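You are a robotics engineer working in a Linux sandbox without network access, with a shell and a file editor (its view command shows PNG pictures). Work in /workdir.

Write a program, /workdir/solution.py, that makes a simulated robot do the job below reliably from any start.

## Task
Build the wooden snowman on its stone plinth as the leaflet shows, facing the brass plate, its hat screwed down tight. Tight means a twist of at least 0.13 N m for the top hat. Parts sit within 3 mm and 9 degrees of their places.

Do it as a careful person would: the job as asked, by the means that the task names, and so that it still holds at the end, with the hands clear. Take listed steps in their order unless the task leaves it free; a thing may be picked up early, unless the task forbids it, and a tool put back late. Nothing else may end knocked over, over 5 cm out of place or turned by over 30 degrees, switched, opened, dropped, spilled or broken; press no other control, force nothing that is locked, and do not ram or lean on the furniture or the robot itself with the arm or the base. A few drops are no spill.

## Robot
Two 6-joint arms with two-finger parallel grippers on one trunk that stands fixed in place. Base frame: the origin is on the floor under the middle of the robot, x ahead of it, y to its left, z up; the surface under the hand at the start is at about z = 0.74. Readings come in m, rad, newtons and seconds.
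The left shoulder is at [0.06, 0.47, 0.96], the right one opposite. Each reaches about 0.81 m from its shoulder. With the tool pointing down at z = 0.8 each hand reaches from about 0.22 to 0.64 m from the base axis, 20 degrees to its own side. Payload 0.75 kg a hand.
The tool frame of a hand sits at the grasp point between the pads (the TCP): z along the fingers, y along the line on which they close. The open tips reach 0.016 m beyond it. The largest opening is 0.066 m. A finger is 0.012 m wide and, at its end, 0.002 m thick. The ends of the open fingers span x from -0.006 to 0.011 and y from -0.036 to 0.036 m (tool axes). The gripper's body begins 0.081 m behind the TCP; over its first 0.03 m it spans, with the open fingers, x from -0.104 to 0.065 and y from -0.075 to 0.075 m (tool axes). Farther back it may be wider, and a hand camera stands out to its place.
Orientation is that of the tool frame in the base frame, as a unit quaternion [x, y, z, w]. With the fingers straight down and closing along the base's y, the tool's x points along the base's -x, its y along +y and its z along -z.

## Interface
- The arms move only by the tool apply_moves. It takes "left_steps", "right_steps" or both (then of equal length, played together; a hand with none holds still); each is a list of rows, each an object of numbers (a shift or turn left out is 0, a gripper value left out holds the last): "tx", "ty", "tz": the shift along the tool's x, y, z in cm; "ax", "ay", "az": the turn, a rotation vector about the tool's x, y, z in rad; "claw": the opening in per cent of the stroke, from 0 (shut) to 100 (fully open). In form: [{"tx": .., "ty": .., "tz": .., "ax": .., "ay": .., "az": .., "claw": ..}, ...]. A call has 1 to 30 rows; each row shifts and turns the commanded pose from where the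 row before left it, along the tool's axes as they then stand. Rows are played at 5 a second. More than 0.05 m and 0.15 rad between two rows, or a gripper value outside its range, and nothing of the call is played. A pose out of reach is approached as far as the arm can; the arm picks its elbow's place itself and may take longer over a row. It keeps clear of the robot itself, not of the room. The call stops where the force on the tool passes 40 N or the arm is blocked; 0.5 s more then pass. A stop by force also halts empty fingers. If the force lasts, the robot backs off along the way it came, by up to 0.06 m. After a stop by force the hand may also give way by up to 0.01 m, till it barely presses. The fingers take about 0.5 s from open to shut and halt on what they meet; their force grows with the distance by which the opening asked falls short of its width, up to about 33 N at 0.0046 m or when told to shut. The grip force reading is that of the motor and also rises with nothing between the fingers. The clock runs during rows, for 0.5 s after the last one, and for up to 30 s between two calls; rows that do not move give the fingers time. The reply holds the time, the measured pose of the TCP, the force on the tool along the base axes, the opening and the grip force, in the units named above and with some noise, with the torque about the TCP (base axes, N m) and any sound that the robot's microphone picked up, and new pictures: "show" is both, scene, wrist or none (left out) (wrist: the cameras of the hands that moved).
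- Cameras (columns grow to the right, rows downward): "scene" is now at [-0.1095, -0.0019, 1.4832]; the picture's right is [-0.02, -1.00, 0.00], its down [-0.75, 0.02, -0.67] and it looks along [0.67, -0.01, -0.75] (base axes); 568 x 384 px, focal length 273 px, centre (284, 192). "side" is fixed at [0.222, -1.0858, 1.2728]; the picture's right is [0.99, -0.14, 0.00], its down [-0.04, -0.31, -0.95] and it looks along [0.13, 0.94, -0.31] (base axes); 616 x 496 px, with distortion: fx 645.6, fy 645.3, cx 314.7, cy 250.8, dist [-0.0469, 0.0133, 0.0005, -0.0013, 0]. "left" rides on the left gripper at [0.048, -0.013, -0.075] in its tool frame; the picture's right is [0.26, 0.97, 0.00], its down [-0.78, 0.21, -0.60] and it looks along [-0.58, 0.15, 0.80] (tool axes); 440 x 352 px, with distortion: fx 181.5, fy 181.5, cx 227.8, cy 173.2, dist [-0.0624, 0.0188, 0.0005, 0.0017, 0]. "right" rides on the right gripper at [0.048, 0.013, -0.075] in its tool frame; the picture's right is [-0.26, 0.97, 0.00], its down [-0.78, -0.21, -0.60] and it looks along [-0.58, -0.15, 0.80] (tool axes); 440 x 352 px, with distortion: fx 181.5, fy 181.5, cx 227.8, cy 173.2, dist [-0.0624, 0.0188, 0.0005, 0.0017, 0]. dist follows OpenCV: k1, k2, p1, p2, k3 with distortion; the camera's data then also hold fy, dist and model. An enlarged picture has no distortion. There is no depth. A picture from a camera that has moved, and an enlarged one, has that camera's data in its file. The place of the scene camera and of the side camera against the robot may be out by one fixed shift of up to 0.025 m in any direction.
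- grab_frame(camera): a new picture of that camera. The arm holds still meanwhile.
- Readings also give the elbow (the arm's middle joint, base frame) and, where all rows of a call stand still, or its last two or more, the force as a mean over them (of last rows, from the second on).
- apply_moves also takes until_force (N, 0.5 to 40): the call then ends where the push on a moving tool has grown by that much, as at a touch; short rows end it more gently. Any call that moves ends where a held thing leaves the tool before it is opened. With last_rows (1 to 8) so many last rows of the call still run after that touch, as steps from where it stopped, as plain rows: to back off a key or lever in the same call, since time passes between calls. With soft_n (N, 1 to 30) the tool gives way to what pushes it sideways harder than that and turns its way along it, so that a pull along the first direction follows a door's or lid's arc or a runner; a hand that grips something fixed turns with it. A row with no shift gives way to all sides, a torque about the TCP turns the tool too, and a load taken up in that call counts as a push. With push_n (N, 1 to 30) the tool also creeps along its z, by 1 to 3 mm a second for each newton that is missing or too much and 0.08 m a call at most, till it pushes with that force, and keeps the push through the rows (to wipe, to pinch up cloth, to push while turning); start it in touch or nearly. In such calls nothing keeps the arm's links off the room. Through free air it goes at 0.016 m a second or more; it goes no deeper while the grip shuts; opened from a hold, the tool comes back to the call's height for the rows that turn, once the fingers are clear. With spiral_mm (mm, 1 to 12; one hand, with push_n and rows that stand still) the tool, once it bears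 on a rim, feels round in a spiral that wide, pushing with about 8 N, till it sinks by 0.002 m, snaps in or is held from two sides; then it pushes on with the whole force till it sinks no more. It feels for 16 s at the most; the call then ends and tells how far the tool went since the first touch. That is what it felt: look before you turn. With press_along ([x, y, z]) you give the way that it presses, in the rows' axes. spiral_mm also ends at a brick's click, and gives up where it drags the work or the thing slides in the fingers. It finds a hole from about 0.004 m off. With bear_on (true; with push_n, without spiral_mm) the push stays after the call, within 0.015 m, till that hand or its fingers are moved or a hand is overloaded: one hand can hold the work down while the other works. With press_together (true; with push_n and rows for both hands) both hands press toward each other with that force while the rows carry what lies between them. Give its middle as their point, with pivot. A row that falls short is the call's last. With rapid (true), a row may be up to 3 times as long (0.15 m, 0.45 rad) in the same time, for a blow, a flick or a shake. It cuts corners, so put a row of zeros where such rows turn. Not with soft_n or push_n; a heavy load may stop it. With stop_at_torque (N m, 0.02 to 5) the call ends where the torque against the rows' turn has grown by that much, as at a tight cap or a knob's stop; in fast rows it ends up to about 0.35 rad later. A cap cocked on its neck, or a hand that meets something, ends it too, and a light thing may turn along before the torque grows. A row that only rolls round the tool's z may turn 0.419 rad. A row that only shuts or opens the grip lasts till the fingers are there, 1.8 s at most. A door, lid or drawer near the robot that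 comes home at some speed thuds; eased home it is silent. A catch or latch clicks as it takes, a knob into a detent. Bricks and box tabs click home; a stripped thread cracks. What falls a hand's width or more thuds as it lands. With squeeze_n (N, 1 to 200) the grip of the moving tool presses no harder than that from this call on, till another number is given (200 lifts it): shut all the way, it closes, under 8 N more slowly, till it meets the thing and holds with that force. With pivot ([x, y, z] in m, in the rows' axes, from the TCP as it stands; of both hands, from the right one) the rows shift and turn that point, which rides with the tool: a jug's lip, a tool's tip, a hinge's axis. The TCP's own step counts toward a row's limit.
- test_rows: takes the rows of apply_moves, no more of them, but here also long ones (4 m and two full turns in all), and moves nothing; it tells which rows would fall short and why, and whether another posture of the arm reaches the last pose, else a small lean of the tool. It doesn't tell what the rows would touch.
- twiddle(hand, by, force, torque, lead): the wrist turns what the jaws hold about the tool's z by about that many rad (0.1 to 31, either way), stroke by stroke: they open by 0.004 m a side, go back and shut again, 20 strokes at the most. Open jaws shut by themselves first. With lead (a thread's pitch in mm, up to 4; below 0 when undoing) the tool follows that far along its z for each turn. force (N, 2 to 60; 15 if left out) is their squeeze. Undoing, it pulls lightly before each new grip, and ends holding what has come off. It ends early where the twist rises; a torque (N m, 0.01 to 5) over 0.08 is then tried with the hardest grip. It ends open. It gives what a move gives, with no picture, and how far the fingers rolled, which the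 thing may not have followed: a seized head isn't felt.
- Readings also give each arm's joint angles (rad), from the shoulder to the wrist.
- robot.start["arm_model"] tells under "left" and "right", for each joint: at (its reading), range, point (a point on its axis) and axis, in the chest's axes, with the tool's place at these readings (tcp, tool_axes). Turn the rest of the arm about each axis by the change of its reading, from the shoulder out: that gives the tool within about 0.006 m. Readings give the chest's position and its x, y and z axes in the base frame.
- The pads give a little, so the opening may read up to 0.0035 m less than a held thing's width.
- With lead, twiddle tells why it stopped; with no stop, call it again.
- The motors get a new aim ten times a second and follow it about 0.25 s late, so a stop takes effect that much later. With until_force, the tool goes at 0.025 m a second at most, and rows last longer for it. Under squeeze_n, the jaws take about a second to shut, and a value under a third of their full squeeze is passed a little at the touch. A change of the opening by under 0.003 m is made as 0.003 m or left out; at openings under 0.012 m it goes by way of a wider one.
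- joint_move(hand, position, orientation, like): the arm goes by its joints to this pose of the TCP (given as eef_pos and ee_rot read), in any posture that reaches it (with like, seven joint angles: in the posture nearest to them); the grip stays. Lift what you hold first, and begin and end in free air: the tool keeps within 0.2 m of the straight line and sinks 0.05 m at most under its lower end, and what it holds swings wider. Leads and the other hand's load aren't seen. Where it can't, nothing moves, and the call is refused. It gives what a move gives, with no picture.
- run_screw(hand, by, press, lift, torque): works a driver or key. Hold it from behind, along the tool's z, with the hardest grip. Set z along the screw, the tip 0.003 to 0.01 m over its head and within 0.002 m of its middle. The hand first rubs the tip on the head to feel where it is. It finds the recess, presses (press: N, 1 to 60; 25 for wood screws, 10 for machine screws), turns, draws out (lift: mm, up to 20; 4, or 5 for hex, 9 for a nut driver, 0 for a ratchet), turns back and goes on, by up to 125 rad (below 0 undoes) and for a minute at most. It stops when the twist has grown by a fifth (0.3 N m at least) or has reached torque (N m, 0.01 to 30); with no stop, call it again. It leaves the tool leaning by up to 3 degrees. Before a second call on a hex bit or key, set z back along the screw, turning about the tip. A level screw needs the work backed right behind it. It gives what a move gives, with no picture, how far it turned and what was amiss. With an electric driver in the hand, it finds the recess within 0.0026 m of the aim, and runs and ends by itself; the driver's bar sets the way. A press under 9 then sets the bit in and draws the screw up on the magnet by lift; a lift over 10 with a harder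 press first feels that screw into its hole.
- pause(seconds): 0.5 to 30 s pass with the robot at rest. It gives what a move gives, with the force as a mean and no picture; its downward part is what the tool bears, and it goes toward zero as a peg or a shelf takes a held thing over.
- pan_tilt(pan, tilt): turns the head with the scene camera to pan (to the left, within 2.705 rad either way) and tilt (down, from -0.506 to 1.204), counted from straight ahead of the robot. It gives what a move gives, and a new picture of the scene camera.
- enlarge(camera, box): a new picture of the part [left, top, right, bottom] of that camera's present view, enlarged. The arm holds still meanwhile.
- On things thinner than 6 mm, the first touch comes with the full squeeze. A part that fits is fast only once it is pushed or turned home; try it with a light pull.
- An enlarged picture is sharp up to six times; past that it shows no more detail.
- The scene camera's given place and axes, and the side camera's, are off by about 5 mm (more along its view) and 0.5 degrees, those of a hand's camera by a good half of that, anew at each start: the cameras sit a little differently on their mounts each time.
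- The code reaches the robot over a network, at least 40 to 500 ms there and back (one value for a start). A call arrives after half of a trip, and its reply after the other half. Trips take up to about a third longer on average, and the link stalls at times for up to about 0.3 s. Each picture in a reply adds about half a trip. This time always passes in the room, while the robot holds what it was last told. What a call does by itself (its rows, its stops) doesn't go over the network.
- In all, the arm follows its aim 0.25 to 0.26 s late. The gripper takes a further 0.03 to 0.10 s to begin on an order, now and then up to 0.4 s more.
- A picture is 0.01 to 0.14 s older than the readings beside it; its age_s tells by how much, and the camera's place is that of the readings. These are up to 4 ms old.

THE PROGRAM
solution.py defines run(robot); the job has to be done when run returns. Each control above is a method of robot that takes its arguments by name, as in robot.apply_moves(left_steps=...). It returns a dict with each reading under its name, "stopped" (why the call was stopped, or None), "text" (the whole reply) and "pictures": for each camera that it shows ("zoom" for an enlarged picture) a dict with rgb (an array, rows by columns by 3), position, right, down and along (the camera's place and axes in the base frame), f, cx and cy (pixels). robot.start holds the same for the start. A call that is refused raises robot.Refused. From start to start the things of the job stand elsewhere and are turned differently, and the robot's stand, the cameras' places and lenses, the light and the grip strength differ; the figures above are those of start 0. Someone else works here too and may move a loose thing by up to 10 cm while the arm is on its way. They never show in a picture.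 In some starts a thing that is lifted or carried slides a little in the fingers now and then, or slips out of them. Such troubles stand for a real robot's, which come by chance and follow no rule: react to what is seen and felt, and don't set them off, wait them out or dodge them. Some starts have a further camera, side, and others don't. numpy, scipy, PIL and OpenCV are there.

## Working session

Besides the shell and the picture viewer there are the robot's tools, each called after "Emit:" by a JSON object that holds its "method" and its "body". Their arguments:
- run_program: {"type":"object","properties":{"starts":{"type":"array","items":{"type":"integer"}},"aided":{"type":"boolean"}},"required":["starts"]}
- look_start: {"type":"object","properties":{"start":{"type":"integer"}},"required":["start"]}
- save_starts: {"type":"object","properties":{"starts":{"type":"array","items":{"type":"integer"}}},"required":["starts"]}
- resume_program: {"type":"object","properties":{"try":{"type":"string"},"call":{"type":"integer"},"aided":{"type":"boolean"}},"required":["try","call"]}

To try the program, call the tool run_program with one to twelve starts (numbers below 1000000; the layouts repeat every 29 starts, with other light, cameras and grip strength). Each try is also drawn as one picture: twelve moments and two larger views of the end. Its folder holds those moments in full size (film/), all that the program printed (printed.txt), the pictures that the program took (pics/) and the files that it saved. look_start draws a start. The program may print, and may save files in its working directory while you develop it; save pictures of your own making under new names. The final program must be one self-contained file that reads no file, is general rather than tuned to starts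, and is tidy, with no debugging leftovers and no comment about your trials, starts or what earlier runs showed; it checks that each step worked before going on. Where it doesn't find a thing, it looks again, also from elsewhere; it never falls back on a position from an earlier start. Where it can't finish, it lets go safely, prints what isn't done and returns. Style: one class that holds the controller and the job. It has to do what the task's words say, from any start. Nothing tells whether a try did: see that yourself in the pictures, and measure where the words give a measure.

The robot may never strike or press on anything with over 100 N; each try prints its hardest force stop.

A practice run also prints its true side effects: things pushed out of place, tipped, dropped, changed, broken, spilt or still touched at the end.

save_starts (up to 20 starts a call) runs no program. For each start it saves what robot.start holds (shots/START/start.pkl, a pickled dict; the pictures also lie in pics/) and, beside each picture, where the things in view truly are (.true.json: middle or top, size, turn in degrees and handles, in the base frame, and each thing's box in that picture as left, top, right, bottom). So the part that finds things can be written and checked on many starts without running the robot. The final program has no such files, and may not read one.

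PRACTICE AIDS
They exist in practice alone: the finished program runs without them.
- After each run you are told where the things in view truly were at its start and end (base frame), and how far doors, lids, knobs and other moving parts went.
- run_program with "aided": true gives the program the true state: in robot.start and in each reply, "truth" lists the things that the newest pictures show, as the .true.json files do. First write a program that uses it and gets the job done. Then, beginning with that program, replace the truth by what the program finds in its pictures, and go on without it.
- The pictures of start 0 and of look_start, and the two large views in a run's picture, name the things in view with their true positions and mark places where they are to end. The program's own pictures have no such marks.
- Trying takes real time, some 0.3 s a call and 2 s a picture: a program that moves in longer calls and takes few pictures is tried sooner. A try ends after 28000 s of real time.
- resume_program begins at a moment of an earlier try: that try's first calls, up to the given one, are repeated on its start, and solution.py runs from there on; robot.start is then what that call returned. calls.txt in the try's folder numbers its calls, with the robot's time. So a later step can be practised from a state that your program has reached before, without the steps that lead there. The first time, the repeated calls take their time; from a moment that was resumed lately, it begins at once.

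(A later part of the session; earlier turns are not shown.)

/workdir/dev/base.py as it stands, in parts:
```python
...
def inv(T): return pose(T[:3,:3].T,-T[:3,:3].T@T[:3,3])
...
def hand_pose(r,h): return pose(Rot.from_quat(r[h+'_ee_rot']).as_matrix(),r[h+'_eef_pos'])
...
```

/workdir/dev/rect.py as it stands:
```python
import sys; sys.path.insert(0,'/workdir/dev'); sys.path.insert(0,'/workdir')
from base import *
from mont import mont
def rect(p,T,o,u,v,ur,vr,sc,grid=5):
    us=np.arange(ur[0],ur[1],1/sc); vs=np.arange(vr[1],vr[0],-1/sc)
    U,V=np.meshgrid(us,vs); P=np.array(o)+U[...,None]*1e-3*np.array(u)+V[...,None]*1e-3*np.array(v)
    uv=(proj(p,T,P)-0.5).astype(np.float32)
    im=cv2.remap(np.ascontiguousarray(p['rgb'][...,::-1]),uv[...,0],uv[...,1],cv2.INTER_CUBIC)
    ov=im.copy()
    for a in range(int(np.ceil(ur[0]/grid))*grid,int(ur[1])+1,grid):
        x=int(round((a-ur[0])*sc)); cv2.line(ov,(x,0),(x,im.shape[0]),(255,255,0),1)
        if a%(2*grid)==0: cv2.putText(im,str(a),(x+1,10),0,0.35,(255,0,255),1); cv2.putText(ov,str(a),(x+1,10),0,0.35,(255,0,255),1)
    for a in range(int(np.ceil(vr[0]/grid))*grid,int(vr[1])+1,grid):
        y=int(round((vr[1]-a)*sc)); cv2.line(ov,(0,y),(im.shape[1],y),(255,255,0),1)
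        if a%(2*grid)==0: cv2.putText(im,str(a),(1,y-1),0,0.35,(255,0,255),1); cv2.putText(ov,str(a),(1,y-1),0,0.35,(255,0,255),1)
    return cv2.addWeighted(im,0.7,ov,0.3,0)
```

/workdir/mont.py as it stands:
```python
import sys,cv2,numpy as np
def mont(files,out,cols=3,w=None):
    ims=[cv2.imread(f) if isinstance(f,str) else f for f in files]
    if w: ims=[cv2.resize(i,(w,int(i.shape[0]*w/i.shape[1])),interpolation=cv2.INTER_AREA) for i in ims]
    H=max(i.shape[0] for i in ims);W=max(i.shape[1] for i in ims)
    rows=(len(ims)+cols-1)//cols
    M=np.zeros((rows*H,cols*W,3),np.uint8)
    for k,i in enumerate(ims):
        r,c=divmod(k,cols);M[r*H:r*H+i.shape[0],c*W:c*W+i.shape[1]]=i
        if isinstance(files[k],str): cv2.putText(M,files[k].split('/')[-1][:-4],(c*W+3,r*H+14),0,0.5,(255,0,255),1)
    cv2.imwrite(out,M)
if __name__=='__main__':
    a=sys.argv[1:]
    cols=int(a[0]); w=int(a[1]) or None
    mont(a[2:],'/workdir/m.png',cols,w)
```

View /workdir/m.png

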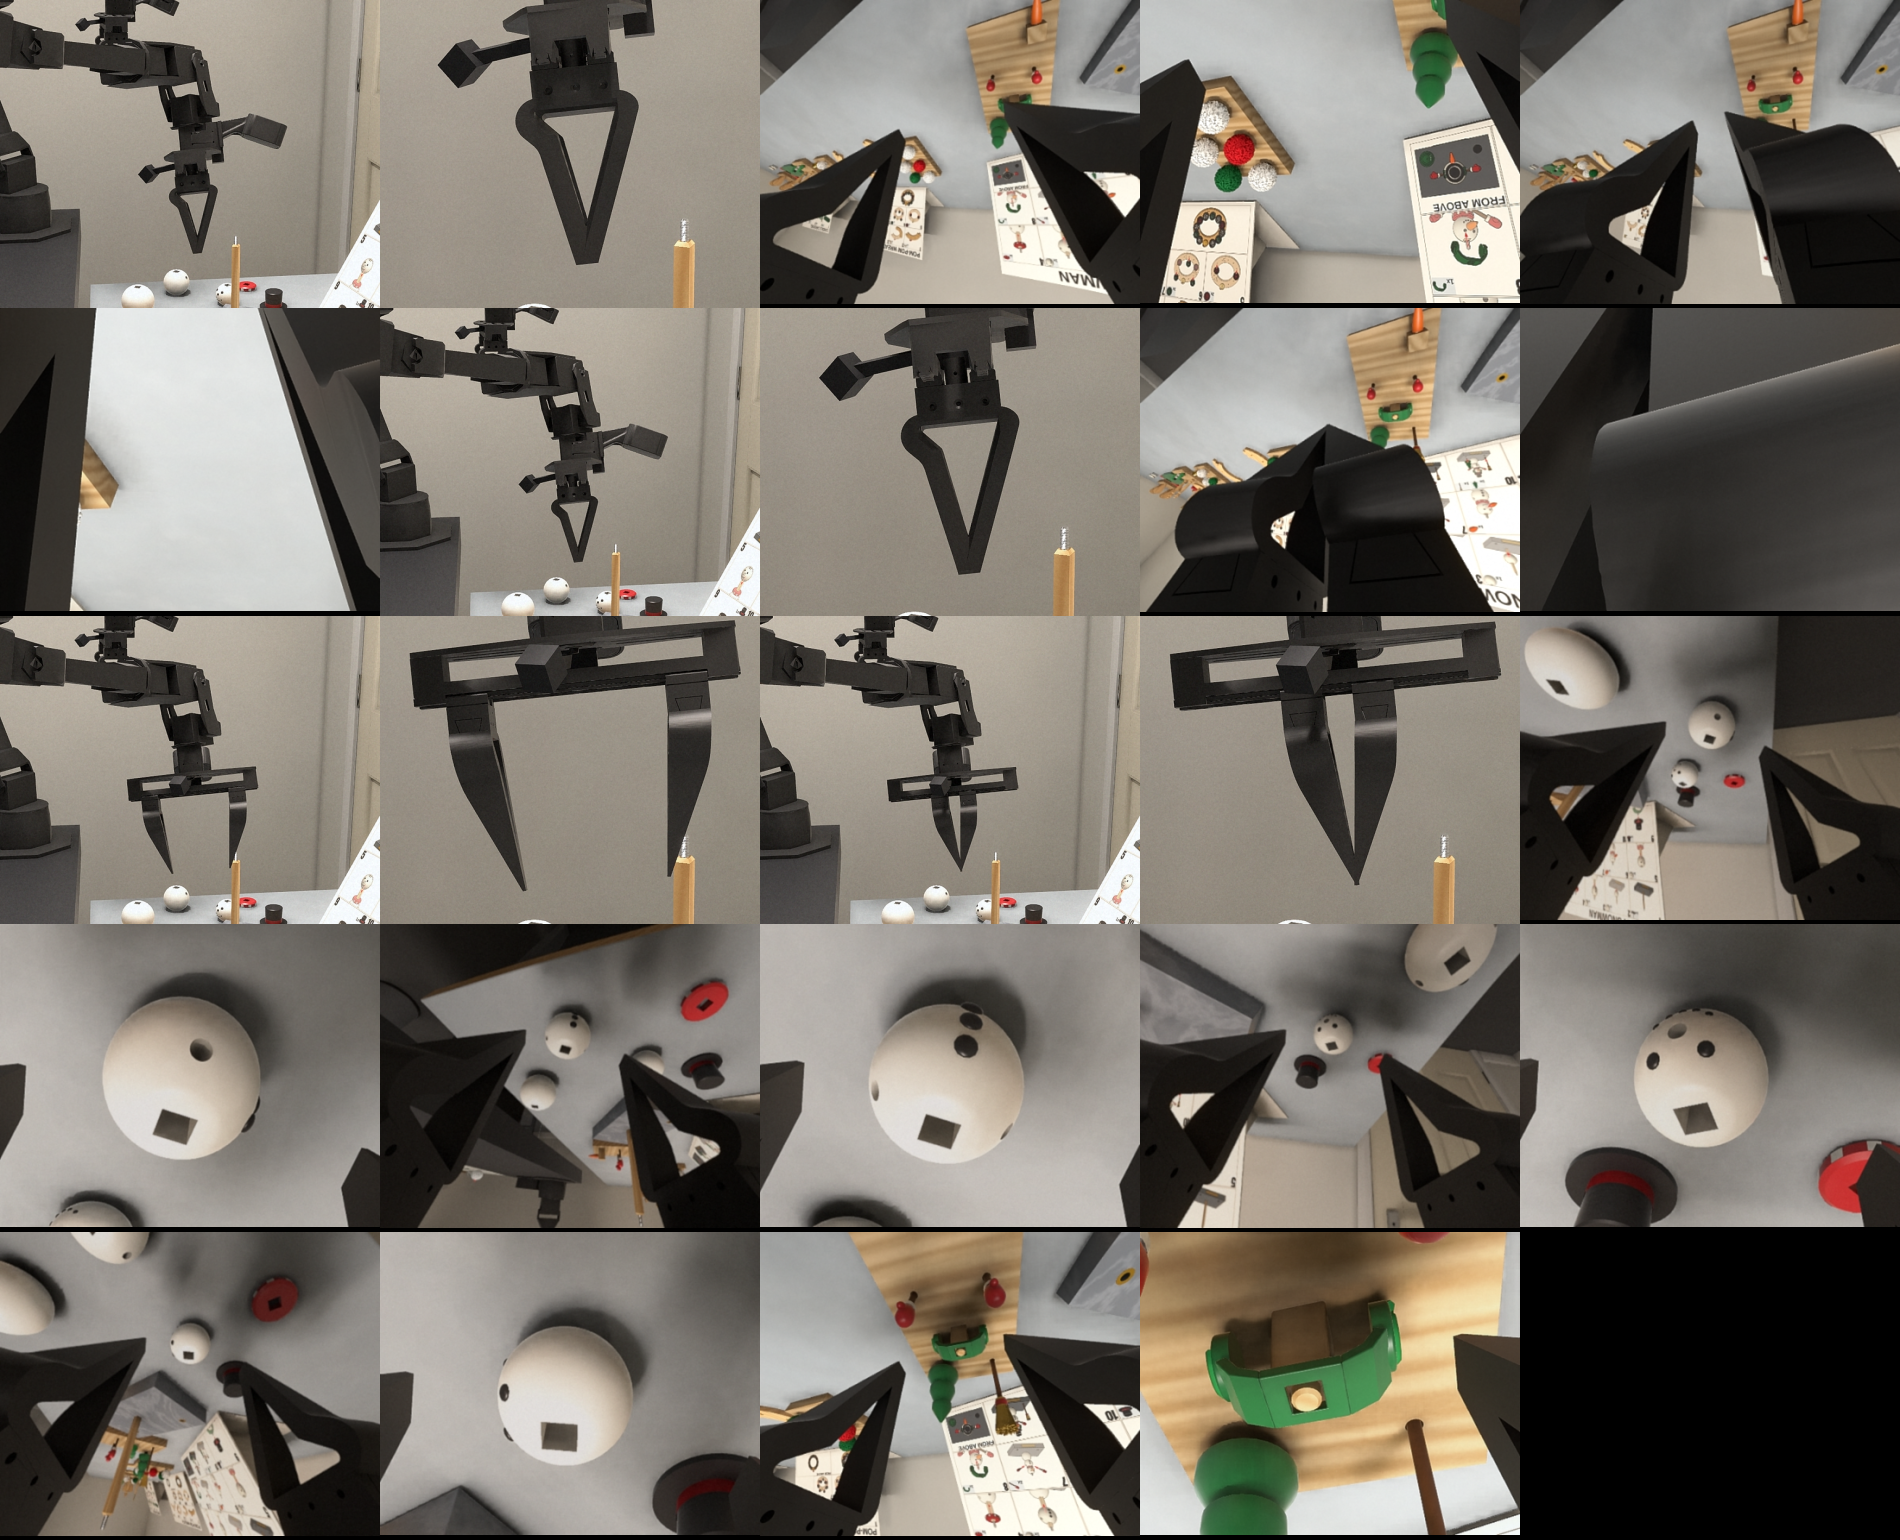

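```bash
cd /workdir; cat > t5.py <<'E'
import sys; sys.path.insert(0,'dev')
from rect import *
a=cv2.imread('runs/003_start0/pics/009_zoom.png'); b=cv2.imread('runs/003_start0/pics/008_zoom.png'); c=cv2.imread('runs/003_start0/pics/007_zoom.png')
M=cv2.getPerspectiveTransform(np.float32([[233,117],[440,257],[333,441],[137,290]]),np.float32([[0,0],[800,0],[800,520],[0,520]]))
ims=[cv2.warpPerspective(a,M,(800,520),flags=cv2.INTER_CUBIC),cv2.resize(b[180:360,430:580],None,fx=3,fy=3,interpolation=cv2.INTER_CUBIC),cv2.resize(c[330:500,100:300],None,fx=3,fy=3,interpolation=cv2.INTER_CUBIC)]
log,pics=pickle.load(open('runs/008_start0/data.pkl','rb')); by={p['tag']:p for p in pics}
Ts=pickle.load(open('side0.pkl','rb'))
for tag,ax in (('alongy0z',0),('alongx0z',1),('alongx100z',1)):
    p=by[tag]; H=hand_pose(p['r'],'right')
    ims.append(rect(p,Ts,H[:3,3],H[:3,ax]*(-1 if ax==0 else 1),-H[:3,2],(-85,85),(-25,105),4.6,10))
mont(ims,'m.png',3)
E
python3 t5.py
```

```text
(no output)
```

View /workdir/m.png

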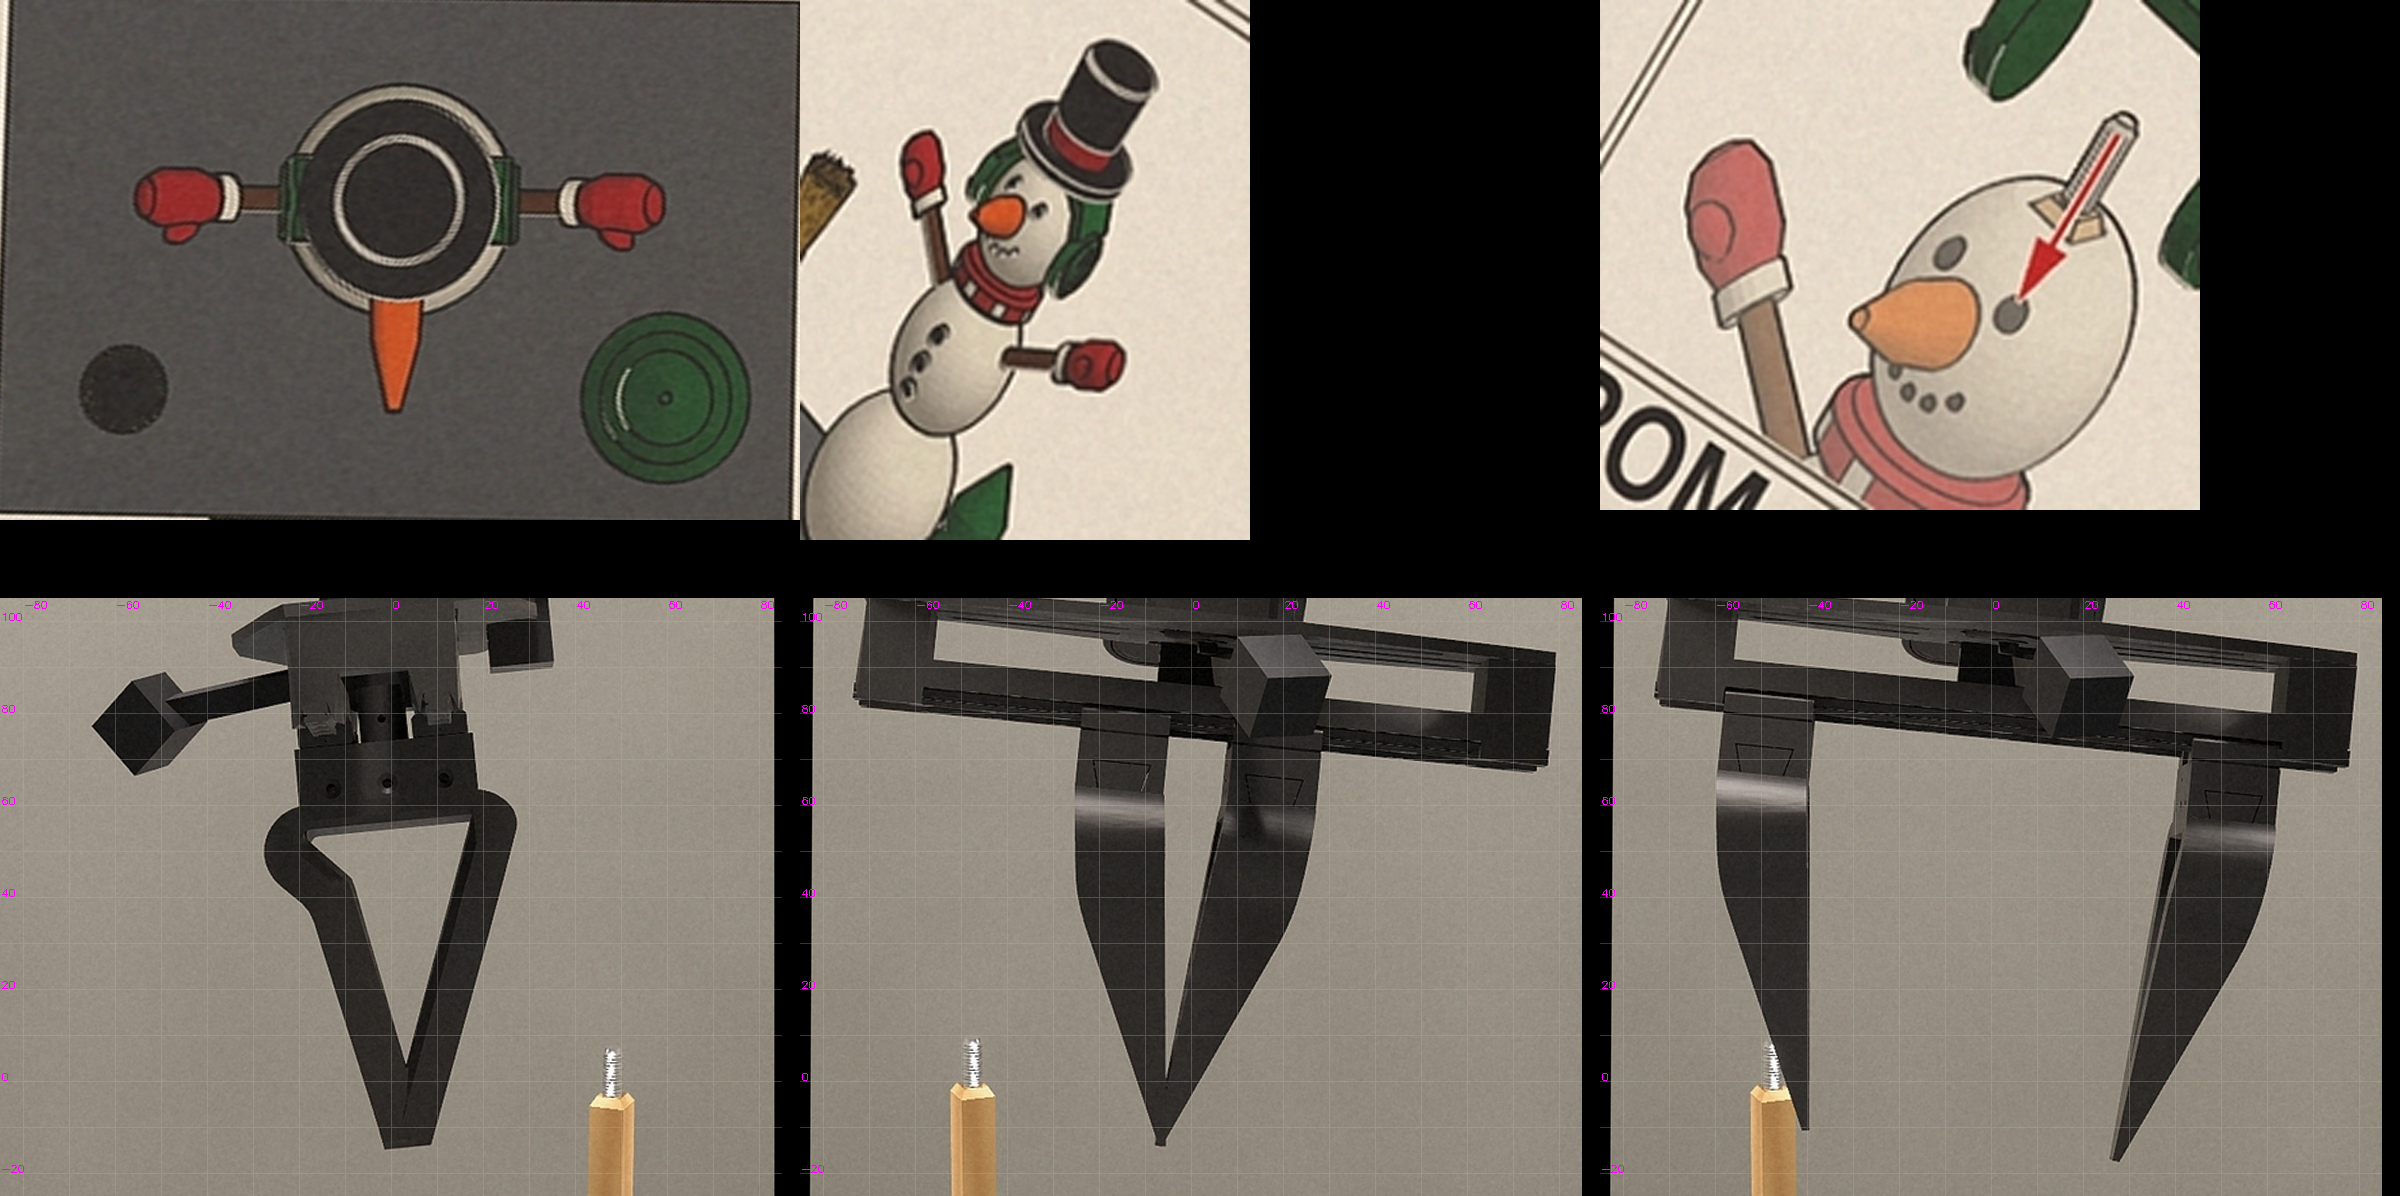

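```bash
mkdir -p /workdir/src && cd /workdir && cat > src/a_geom.py <<'E'
"""Builds the wooden snowman on its stone plinth, as the leaflet shows.

The joints' readings are degrees off, so every grip and every fit is steered by sight: the
outlines of measured shapes are laid over the pictures of the hand cameras and the head camera.
"""
from types import SimpleNamespace as Record

import cv2
import numpy as np
from scipy.spatial import ConvexHull
from scipy.spatial.transform import Rotation

MM = 1e-3
DEG = np.pi / 180
X, Y, Z = np.eye(3)


# ---------------------------------------------------------------- poses

def rot(vector):
    return cv2.Rodrigues(np.asarray(vector, float))[0]


def rotvec(matrix):
    return Rotation.from_matrix(matrix[:3, :3]).as_rotvec()


def pose(turn=np.eye(3), place=(0, 0, 0)):
    """A 4 x 4 pose from a rotation (matrix or vector) and a place."""
    result = np.eye(4)
    result[:3, :3] = turn if np.ndim(turn) == 2 else rot(turn)
    result[:3, 3] = place
    return result


def shift(vector):
    return pose(place=vector)


def inverse(frame):
    return pose(frame[:3, :3].T, -frame[:3, :3].T @ frame[:3, 3])


def carry(frame, points):
    return np.asarray(points, float) @ frame[:3, :3].T + frame[:3, 3]


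def unit(vectors):
    vectors = np.asarray(vectors, float)
    return vectors / np.maximum(np.linalg.norm(vectors, axis=-1, keepdims=True), 1e-12)


def twist(start, end):
    """Turn and shift from one pose to another, in the axes of the first."""
    step = inverse(start) @ end
    return np.r_[rotvec(step), step[:3, 3]]


def moved(frame, step):
    return frame @ pose(step[:3], step[3:])


def swing(start, end):
    """The least rotation vector that turns one direction into another."""
    axis = np.cross(start, end)
    return unit(axis) * np.arctan2(np.linalg.norm(axis), np.dot(start, end))


def heading(frame):
    return np.arctan2(frame[1, 0], frame[0, 0])


def wrap(angle, period=2 * np.pi):
    return (angle + period / 2) % period - period / 2

E
cat > src/b_shapes.py <<'E'

# ---------------------------------------------------------------- shapes (given in mm)
# A shape is a list of pieces. A piece has edge samples (point, two normals, kind, tint), which
# give its outline from any eye, and convex solids (planes), which hide things and must be missed.

RIM, CREASE, MARK = range(3)
TINTS = {'any': (.33, .34, .33), 'dark': (-.33, -.34, -.33), 'pale': (.33, .34, .33),
         'wood': (.9, .1, -1), 'red': (.9, -.7, -.2), 'green': (-.8, 1, -.2)}
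TINT_NAMES = list(TINTS)


def edge_samples(points, first, second, kind, tint):
    points, first, second = (a.reshape(-1, 3) for a in np.broadcast_arrays(points, first, second))
    if tint is None:
        return np.zeros((0, 11))
    return np.c_[points * MM, first, second, np.tile([kind, TINT_NAMES.index(tint)], (len(points), 1))]


def solid(corners):
    corners = np.reshape(corners, (-1, 3)) * MM
    planes = np.unique(ConvexHull(corners).equations.round(6), axis=0)
    middle = (corners.min(0) + corners.max(0)) / 2
    return Record(planes=planes, middle=middle, radius=np.linalg.norm(corners - middle, axis=1).max())


def between(start, end, spacing):
    count = max(1, round(np.linalg.norm(np.subtract(end, start)) / spacing))
    return start + np.subtract(end, start) * ((np.arange(count) + .5) / count)[:, None]


def polyhedron(corners, tint=None, creases=None, spacing=1.0):
    corners = np.reshape(corners, (-1, 3)).astype(float)
    hull, rows = ConvexHull(corners), [np.zeros((0, 11))]
    for face, neighbours in enumerate(hull.neighbors):
        for other in neighbours[neighbours > face]:
            first, second = hull.equations[[face, other], :3]
            if first @ second < .999:
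                points = between(*corners[np.intersect1d(*hull.simplices[[face, other]])], spacing)
                rows += [edge_samples(points, first, second, RIM, tint),
                         edge_samples(points, first, second, CREASE, creases)]
    return Record(edges=np.vstack(rows), solids=[solid(corners)])


def cuboid(xs, ys, zs):
    return [(x, y, z) for x in xs for y in ys for z in zs]


def spokes(count, phase=0.0):
    angles = (np.arange(count) + phase) * 2 * np.pi / count
    return np.c_[np.cos(angles), np.sin(angles), np.zeros(count)]


def turned(profile, tint=None, spacing=1.0, sectors=96):
    """A convex body of revolution about z; its profile (radius, height) runs upward."""
    profile = np.array([(0, profile[0][1]), *profile, (0, profile[-1][1])], float)
    normals = unit(np.diff(profile, axis=0)[:, ::-1] * (1, -1))

    def spin(pairs, phase=0.0, count=sectors):
        pairs = np.reshape(pairs, (-1, 1, 2))
        return pairs[..., :1] * spokes(count, phase) + pairs[..., 1:] * Z

    rows = [edge_samples(spin(profile[1:-1]), spin(normals[:-1]), spin(normals[1:]), RIM, tint)]
    for low, high, normal in zip(profile[1:-2], profile[2:-1], normals[1:-1]):
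        rows.append(edge_samples(spin(between(low, high, spacing)), spin(normal, -.5), spin(normal, .5), RIM, tint))
    coarse = profile[1:-1:1 + len(profile) // 12]
    return Record(edges=np.vstack(rows), solids=[solid(spin(np.vstack([coarse, profile[-2]]), count=16))])


def ball(radius, half_height):
    top = np.arcsin(half_height / radius)
    angles = np.linspace(-top, top, 37)
    return turned(np.c_[np.cos(angles), np.sin(angles)] * radius, 'any', spacing=5)


def spot(middle, normal, radius, tint):
    """A round mark or mouth on a surface."""
    outward = spokes(32) @ rot(swing(Z, unit(normal)) + 1e-9).T
    return Record(edges=edge_samples(middle + radius * outward, unit(normal), outward, MARK, tint), solids=[])


def patch(corners, normal, tint, spacing=.7):
    """A mark or mouth with straight sides on a flat surface."""
    corners, rows = np.array(corners, float), []
    for start, end in zip(corners, np.roll(corners, 1, axis=0)):
        outward = unit(np.cross(end - start, normal))
        outward *= np.sign(outward @ (start - corners.mean(0)))
        rows.append(edge_samples(between(start, end, spacing), np.array(normal, float), outward, MARK, tint))
    return Record(edges=np.vstack(rows), solids=[])


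def bore(height, tint='dark', half=5.4):
    """The mouth of a square hole in a level face."""
    return patch([(half * x, half * y, height) for x, y in ((1, 1), (1, -1), (-1, -1), (-1, 1))],
                 Z * np.sign(height), tint)


def bearing(azimuth, elevation):
    """A direction from the snowman's front (-y) toward its +x side, and upward, in degrees."""
    return rot(Z * azimuth * DEG) @ rot(-X * elevation * DEG) @ -Y


def placed(piece, frame):
    edges = piece.edges.copy()
    edges[:, :9] = (edges[:, :9].reshape(-1, 3) @ frame[:3, :3].T).reshape(-1, 9)
    edges[:, :3] += frame[:3, 3]
    return Record(edges=edges, solids=[
        Record(planes=s.planes @ inverse(frame), middle=carry(frame, s.middle), radius=s.radius)
        for s in piece.solids])


def shape(*pieces):
    edges = np.vstack([piece.edges for piece in pieces])
    return Record(edges=edges, solids=[s for piece in pieces for s in piece.solids])

E
cat > src/c_parts.py <<'E'

ARM_RISE = 25
SOCKET = np.array([68, -33, 30])
POST = np.array([0, 15, 0])
SHAPES = {
    'plinth': shape(
        polyhedron(cuboid((-100, 100), (-65, 65), (0, 30)), 'any', 'any', 2.5),
        polyhedron(np.array(cuboid((-5, 5), (-5, 5), (30, 171.5)) + cuboid((-3, 3), (-3, 3), (174,))) + POST, 'wood'),
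        placed(turned([(2.5, 174), (2.5, 188)]), shift(POST * MM)),
        *[spot(SOCKET * (side, 1, 1), Z, radius, tint)
          for side in (-1, 1) for radius, tint in ((3.6, 'dark'), (7, 'wood'))],
        patch([(-38, -65.5, 7), (38, -65.5, 7), (38, -65.5, 23), (-38, -65.5, 23)], -Y, 'wood', 2)),
    'block': shape(
        polyhedron(cuboid((-65, 65), (-110, 110), (0, 24)), 'wood', 'any', 2.5),
        polyhedron(cuboid((-45, -25), (-93, -73), (24, 62)), 'any')),
    'large': shape(ball(29, 26), bore(26), bore(-26)),
    'buttoned': shape(
        ball(24.5, 21.5), bore(21.5), bore(-21.5),
        *[spot(24.25 * bearing(90 * side, ARM_RISE), bearing(90 * side, ARM_RISE), 3.5, 'dark') for side in (-1, 1)],
        *[spot(24.5 * bearing(0, rise), bearing(0, rise), 3.2, 'dark') for rise in (-22, 0, 22)]),
    'head': shape(
        ball(21, 18), bore(18), bore(-18), spot(20.75 * -Y, -Y, 3.2, 'dark'),
        *[spot(21 * bearing(22 * side, 22), bearing(22 * side, 22), 2.2, 'dark') for side in (-1, 1)]),
    'scarf': shape(turned([(17, -4.5), (19, -2.8), (19, 2.8), (17, 4.5)], 'red'), bore(4.5, 'any'), bore(-4.5, 'any')),
    'hat': shape(turned([(25, 0), (25, 4)], 'dark'), turned([(15, 4), (16, 31), (15, 32)], 'dark')),
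    'arm': shape(
        turned([(2.2, 0), (3, 1), (3, 36.5)], 'dark'), turned([(5.8, 36.5), (5.8, 41.5)]),
        turned([(5, 41.5), (7.2, 47), (7.2, 57), (5.5, 62), (2.5, 64)], 'red')),
    'nose': shape(
        turned([(2, 0), (2.7, 1), (2.7, 10)], 'dark'),
        turned([(6.2, 10), (6.5, 12), (6, 24), (1.7, 42)], 'red')),
    'broom': shape(
        turned([(2.2, 0), (3, 1), (3, 83)], 'dark'),
        turned([(6, 83), (6.6, 93), (10.5, 119)], 'wood')),
    'tree': shape(
        turned([(2.2, 0), (3, 1), (3, 15)], 'dark'), turned([(6, 15), (6, 23)], 'dark'),
        turned([(19, 23), (21, 25), (21, 33), (14, 48)], 'green'),
        turned([(14.5, 48), (16.3, 50), (16.3, 58), (10, 72)], 'green'),
        turned([(10.5, 72), (11.7, 74), (11.7, 81), (1.2, 99)], 'green')),
}

E
cat > src/d_fit.py <<'E'

# ---------------------------------------------------------------- laying shapes over pictures

def picture(raw):
    """An undistorted picture with its lens, and its tints' slopes for the edge search."""
    colours = cv2.GaussianBlur(np.asarray(raw['rgb'], np.float32), (0, 0), .8)
    layers = np.array([colours @ np.float32(tint) for tint in TINTS.values()])
    slopes = np.stack(np.gradient(layers, axis=(2, 1)), axis=-1)
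    axes = Rotation.from_matrix(np.array([raw['right'], raw['down'], raw['along']]).T).as_matrix()
    return Record(colours=colours, slopes=slopes, size=np.array(colours.shape[1::-1]), focal=raw['f'],
                  centre=np.array([raw['cx'], raw['cy']]) - .5, told=pose(axes, raw['position']))


def pixels(pic, points):
    """Where points given in the camera's axes lie in the picture."""
    return pic.centre + pic.focal * points[..., :2] / np.maximum(points[..., 2:], 1e-4)


def body(frame, turn=0.0, slide=0.0, parent=None, spread=None):
    """A pose to be fitted, with the deviations expected of it along its own axes."""
    if spread is None:
        spread = np.diag(np.r_[turn * np.ones(3), slide * np.ones(3)] ** 2)
    sizes, axes = np.linalg.eigh(spread)
    keep = sizes > 1e-14
    return Record(frame=frame.copy(), parent=parent, modes=axes[:, keep] * np.sqrt(sizes[keep]),
                  amounts=np.zeros(keep.sum()), spread=spread)


def world(item):
    return item.frame if item.parent is None else world(item.parent) @ item.frame


def lineage(item):
    return [] if item is None else [item] + lineage(item.parent)


def hidden(points, eye, solids, margin):
    """Which points have one of the solids, grown by the margin, between them and the eye."""
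    result = np.zeros(len(points), bool)
    rays = unit(eye - points)
    for item in solids:
        near = np.flatnonzero(np.linalg.norm(np.cross(item.middle - points, rays), axis=1) < item.radius + margin)
        if len(near):
            height = points[near] @ item.planes[:, :3].T + item.planes[:, 3] - margin
            rate = rays[near] @ item.planes[:, :3].T
            reach = -height / np.where(np.abs(rate) < 1e-9, 1e-9, rate)
            enter = np.where(rate < 0, reach, 0).max(1)
            leave = np.where(rate >= 0, reach, np.inf).min(1)
            result[near] |= (leave > np.maximum(enter, 2 * MM)) & (enter < np.linalg.norm(eye - points[near], axis=1))
    return result


def outline(sight, spacing=4):
    """The visible edge samples of a sighted shape: points, pixels, outward normals and tints."""
    camera, frame = world(sight.camera), world(sight.body)
    edges, eye = sight.shape.edges, carry(inverse(frame), camera[:3, 3])
    rays = unit(eye - edges[:, :3])
    first, second = (edges[:, 3:6] * rays).sum(1), (edges[:, 6:9] * rays).sum(1)
    keep = np.choose(edges[:, 9].astype(int), [first * second < 0, np.minimum(first, second) > .15, first > .25])
    edges, first, second = edges[keep], first[keep, None], second[keep, None]
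    relative = inverse(camera) @ frame
    normals = ((edges[:, 6:9] * first - edges[:, 3:6] * second) * np.sign(first)) @ relative[:3, :3].T
    points = carry(relative, edges[:, :3])
    places = pixels(sight.pic, points)
    inside = np.flatnonzero((points[:, 2] > .01) & (places > 3).all(1) & (places < sight.pic.size - 4).all(1))
    cells = (places[inside] // spacing) @ (1, 1000) + edges[inside, 10] * 1e6
    keep = inside[np.unique(cells, return_index=True)[1]]
    keep = keep[~hidden(edges[keep, :3], eye, sight.shape.solids, -.3 * MM)]
    for other, other_shape, margin in sight.screens:
        to_other = inverse(world(other)) @ frame
        keep = keep[~hidden(carry(to_other, edges[keep, :3]), carry(to_other, eye), other_shape.solids, margin)]
    return Record(points=edges[keep, :3], places=places[keep], normals=unit(normals[keep, :2]),
                  tints=edges[keep, 10].astype(int))


def contrast(pic, line, places):
    """The slope of each sample's tint across the outline, at pixel places (samples first)."""
    columns, rows = np.moveaxis(np.clip(np.rint(places), 0, pic.size - 1).astype(int), -1, 0)
    slope = -(pic.slopes[line.tints[:, None], rows, columns] * line.normals[:, None].astype(np.float32)).sum(-1)
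    return np.where(line.tints[:, None] == 0, np.abs(slope), np.maximum(slope, 0))


def nearest_edges(pic, line, reach):
    """For each sample, the offset along its normal to the likeliest edge, and that edge's weight."""
    steps = np.arange(-reach - 2, reach + 3)
    along = line.normals[:, ::-1] * (1, -1)
    profile = 0
    for aside in (-1.3, 0, 1.3):
        places = np.float32((line.places + aside * along)[:, None] + steps[:, None] * line.normals[:, None])
        profile = profile + cv2.remap(pic.colours, places, None, cv2.INTER_LINEAR, borderMode=cv2.BORDER_REPLICATE) / 3
    tints = np.array(list(TINTS.values()))[line.tints]
    slope = ((profile[:, :-2] - profile[:, 2:]) * tints[:, None]).sum(-1) / 2
    slope = np.where(line.tints[:, None] == 0, np.abs(slope), slope)
    before, here, after = slope[:, :-2], slope[:, 1:-1], slope[:, 2:]
    weight = np.where((here > before) & (here >= after) & (here > 1.5), here / (np.abs(here) + 5), 0)
    best = (weight * np.exp(-(steps[2:-2] / (reach + 1)) ** 2)).argmax(1)
    before, here, after, weight = (a[np.arange(len(best)), best] for a in (before, here, after, weight))
    return steps[2:-2][best] + .5 * (after - before) / np.maximum(2 * here - before - after, 1e-6), weight


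def pixel_rates(sight, line, bodies):
    """How the samples move in the picture with each mode of the bodies: samples x 2 x modes."""
    camera = world(sight.camera)
    points = carry(world(sight.body), line.points)
    seen = carry(inverse(camera), points)
    lens = (camera[:3, :2].T - (seen[:, :2] / seen[:, 2:])[..., None] * camera[:3, 2]) * sight.pic.focal / seen[:, 2:, None]
    columns = []
    for item in bodies:
        sign = sum(item is b for b in lineage(sight.body)) - sum(item is b for b in lineage(sight.camera))
        frame = world(item)
        turns, slides = (frame[:3, :3] @ item.modes[:3]).T, (frame[:3, :3] @ item.modes[3:]).T
        columns.append(sign * (np.cross(turns, (points - frame[:3, 3])[:, None]) + slides))
    return lens @ np.concatenate(columns, axis=1).transpose(0, 2, 1)


def nudge(bodies, amounts):
    for item in bodies:
        own, amounts = np.split(amounts, [len(item.amounts)])
        item.amounts = item.amounts + own
        item.frame = moved(item.frame, item.modes @ own)


def search(sight, bodies, trials=6000):
    """Tries a grid of the deviations that move the outline most, and takes the best match."""
    line = outline(sight)
    if len(line.points) < 12:
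        return
    every = 1 + len(line.points) // 220
    line = Record(**{name: values[::every] for name, values in vars(line).items()})
    rates = pixel_rates(sight, line, bodies)
    _, sizes, modes = np.linalg.svd(rates.reshape(-1, rates.shape[2]) / np.sqrt(len(rates)), full_matrices=False)
    sizes, modes, pitch = 2.7 * sizes[:3], modes[:3], 1.5
    while np.prod(2 * (sizes // pitch) + 1) > trials:
        pitch *= 1.1
    axes = [np.arange(-(size // pitch), size // pitch + 1) * pitch * 2.7 / max(size, 1e-9) for size in sizes]
    grid = np.stack(np.meshgrid(*axes), -1).reshape(-1, len(axes)) @ modes
    pic = sight.pic
    if pitch > 2.2:
        soft = [cv2.GaussianBlur(layer, (0, 0), pitch / 2.5) * np.sqrt(pitch / 2) for layer in pic.slopes]
        pic = Record(slopes=np.array(soft), size=pic.size)
    slope = contrast(pic, line, line.places[:, None] + (rates @ grid.T).transpose(0, 2, 1))
    weights = np.where(line.tints == 0, .5, 1)
    score = weights @ (slope / (slope + 6)) / weights.sum() - .004 * (grid ** 2).sum(1)
    nudge(bodies, grid[score.argmax()])


def refine(sights, bodies, reaches=(6, 4, 2, 2)):
    """Fits the bodies to the edges of all sights; notes each sight's support and each body's spread."""
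    count = sum(len(item.amounts) for item in bodies)
    for reach in reaches:
        rates, offsets, weights = [np.zeros((0, count))], [[]], [[]]
        for sight in sights:
            line = outline(sight)
            sight.count, sight.support = len(line.points), 0.0
            if sight.count:
                offset, weight = nearest_edges(sight.pic, line, reach)
                sight.support = np.mean((weight > .3) & (np.abs(offset) < 1.2))
                rates.append((line.normals[:, None] @ pixel_rates(sight, line, bodies))[:, 0])
                offsets.append(offset)
                weights.append(weight)
        rates, offsets, weights = np.vstack(rates), np.concatenate(offsets), np.concatenate(weights)
        amounts, step = np.concatenate([item.amounts for item in bodies]), np.zeros(count)
        for scale in np.geomspace(reach, max(.5, reach / 5), 5):
            trust = weights / (1 + ((offsets - rates @ step) / scale) ** 2) ** 2
            information = rates.T @ (rates * trust[:, None]) + np.eye(count)
            step = np.linalg.solve(information, rates.T @ (trust * offsets) - amounts)
        nudge(bodies, step)
    spread, at = np.linalg.inv(information), 0
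    for item in bodies:
        end = at + len(item.amounts)
        item.spread, at = item.modes @ spread[at:end, at:end] @ item.modes.T, end

E
cat > dev/tools.py <<'E'
import pickle, os, sys, time
np.set_printoptions(precision=4, suppress=True, linewidth=160)
def overlay(sights, scale=2):
    pic=sights[0].pic
    im=cv2.resize(np.clip(pic.colours[...,::-1],0,255).astype(np.uint8),None,fx=scale,fy=scale,interpolation=cv2.INTER_CUBIC)
    for s in sights:
        l=outline(s)
        if not len(l.points): continue
        off,w=nearest_edges(s.pic,l,3)
        for p,o,ww in zip(l.places,off,w):
            col=(0,255,0) if (ww>.3 and abs(o)<.6) else (0,255,255) if (ww>.3 and abs(o)<1.2) else (255,0,255)
            cv2.circle(im,tuple(int(x) for x in np.rint(((p+.5)*scale-.5)*16)),14,col,-1,cv2.LINE_AA,4)
    return im
def mont(files,out='/workdir/m.png',cols=3,w=None):
    ims=[cv2.imread(f) if isinstance(f,str) else f for f in files]
    if w: ims=[cv2.resize(i,(w,int(i.shape[0]*w/i.shape[1])),interpolation=cv2.INTER_AREA) for i in ims]
    H=max(i.shape[0] for i in ims);W=max(i.shape[1] for i in ims)
    rows=(len(ims)+cols-1)//cols
    M=np.zeros((rows*H,cols*W,3),np.uint8)
    for k,i in enumerate(ims):
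        r,c=divmod(k,cols);M[r*H:r*H+i.shape[0],c*W:c*W+i.shape[1]]=i
        cv2.putText(M,files[k].split('/')[-1][:-4] if isinstance(files[k],str) else str(k),(c*W+3,r*H+14),0,0.5,(255,0,255),1)
    cv2.imwrite(out,M)
def undist(p):
    if p.get('dist') is None: return p
    K=np.array([[p['f'],0,p['cx']-.5],[0,p['fy'],p['cy']-.5],[0,0,1]])
    return dict(p,rgb=cv2.undistort(p['rgb'],K,np.array(p['dist'])),dist=None)
E
cat > load.py <<'E'
import glob
for f in sorted(glob.glob('/workdir/src/*.py'))+['/workdir/dev/tools.py']: exec(compile(open(f).read(),f,'exec'))
E
cat > t6.py <<'E'
exec(open('load.py').read())
sys.path.insert(0,'dev'); import base
log,pics=pickle.load(open('runs/006_start2/data.pkl','rb'))
PL=body(pose(Z*-94*DEG,[.405,.121,.74])); BL=body(pose(Z*-95*DEG,[.336,-.135,.74]))
def fingers(w):
    P=[(x,y,z) for x,y0,y1,z in [(-6,0,2,16),(6,0,2,16),(-22,4,22,-36),(22,4,22,-36),(30,5,27,-45),(30,5,27,-55),(-27,5,27,-57),(-20,6,27,-80),(20,6,27,-80)] for y in (y0,y1)]
    return shape(*[polyhedron((np.array(P)+[0,w*500,0])*[1,s,1]) for s in (1,-1)])
ims=[];out=[]
for p in pics:
    if p['tag'] not in('plinthz','blockz'): continue
    h=p['cam']; pic=picture(p); H=base.hand_pose(p['r'],h); mount=inverse(H)@pic.told
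    hand=body(H,2.5*DEG,5*MM); cam=body(mount,parent=hand)
    nm=p['tag'][:-1]; t=time.time()
    s=Record(pic=pic,camera=cam,body=PL if nm=='plinth' else BL,shape=SHAPES[nm],screens=[(hand,fingers(.066),3*MM)])
    search(s,[hand]); refine([s],[hand],(12,8,6,4,2,2))
    D=hand.frame@inverse(H)
    print(h,round(s.support,2),s.count,'rot',rotvec(D)/DEG,'pos',(hand.frame[:3,3]-H[:3,3])/MM,'sd',np.sqrt(np.diag(hand.spread))[3:]/MM,round(time.time()-t,2))
    ims.append(overlay([s]))
mont(ims[:6]+ims[9:12],cols=3,w=660)
E
python3 t6.py
```

```text
left 0.89 305 rot [ 2.2726 -1.9667 -2.698 ] pos [ 2.7296  2.8448 -3.5347] sd [1.1573 0.4511 0.6308] 0.09
left 0.87 240 rot [ 2.4888 -1.3549 -2.7926] pos [ 7.5311  2.6198 -1.327 ] sd [1.0059 0.6558 0.6989] 0.05
left 0.86 234 rot [ 2.407  -0.9223 -2.6001] pos [ 8.244   0.583  -3.1336] sd [1.5712 0.6254 1.1441] 0.05
left 0.82 193 rot [ 2.4991 -1.9296 -2.3893] pos [ 6.6051 -1.0979  2.0548] sd [1.1519 0.5905 0.7725] 0.07
left 0.94 339 rot [ 2.673  -1.1819 -3.5005] pos [ 5.1335  0.8312 -4.2   ] sd [0.5269 0.4096 0.4626] 0.05
left 0.91 434 rot [ 2.305  -2.0206 -3.5016] pos [ 4.1137  1.2024 -0.8158] sd [0.511  0.4677 0.4864] 0.08
left 0.89 303 rot [ 1.979  -1.8219 -2.4854] pos [ 1.5948  1.7365 -2.3911] sd [1.0716 0.5153 0.711 ] 0.05
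left 0.79 207 rot [ 1.866  -1.3981 -1.5654] pos [ 1.1654  0.7234 -3.4834] sd [1.0127 0.6065 0.8415] 0.07
left 0.74 207 rot [ 1.8438 -1.4589 -1.5994] pos [ 1.0516  0.8096 -3.1751] sd [1.0341 0.6198 0.7943] 0.06
right 0.85 213 rot [-0.4167 -0.4941 -0.3097] pos [ 0.5241 -2.5546 -1.7175] sd [1.0133 1.9728 0.569 ] 0.06
right 0.57 223 rot [-1.092  -0.6969 -0.1747] pos [ 1.6669 -5.0879  5.9335] sd [2.8839 3.0866 2.8095] 0.06
right 0.9 232 rot [-1.7279 -0.6629 -0.3103] pos [1.307  2.9514 0.8129] sd [0.8427 2.0695 0.9306] 0.05
right 0.74 176 rot [-0.4942 -0.8255 -0.3943] pos [ 0.3015  0.2433 -1.7202] sd [2.542  2.2269 1.8237] 0.06
right 0.94 263 rot [-1.0484  0.1882  0.3165] pos [ 0.4181  2.4842 -1.8098] sd [0.3376 2.128  0.3631] 0.05
right 0.97 155 rot [-0.9244 -0.8295 -0.4246] pos [ 2.4147 -1.345  -1.8161] sd [2.6948 2.6809 1.3803] 0.05
```

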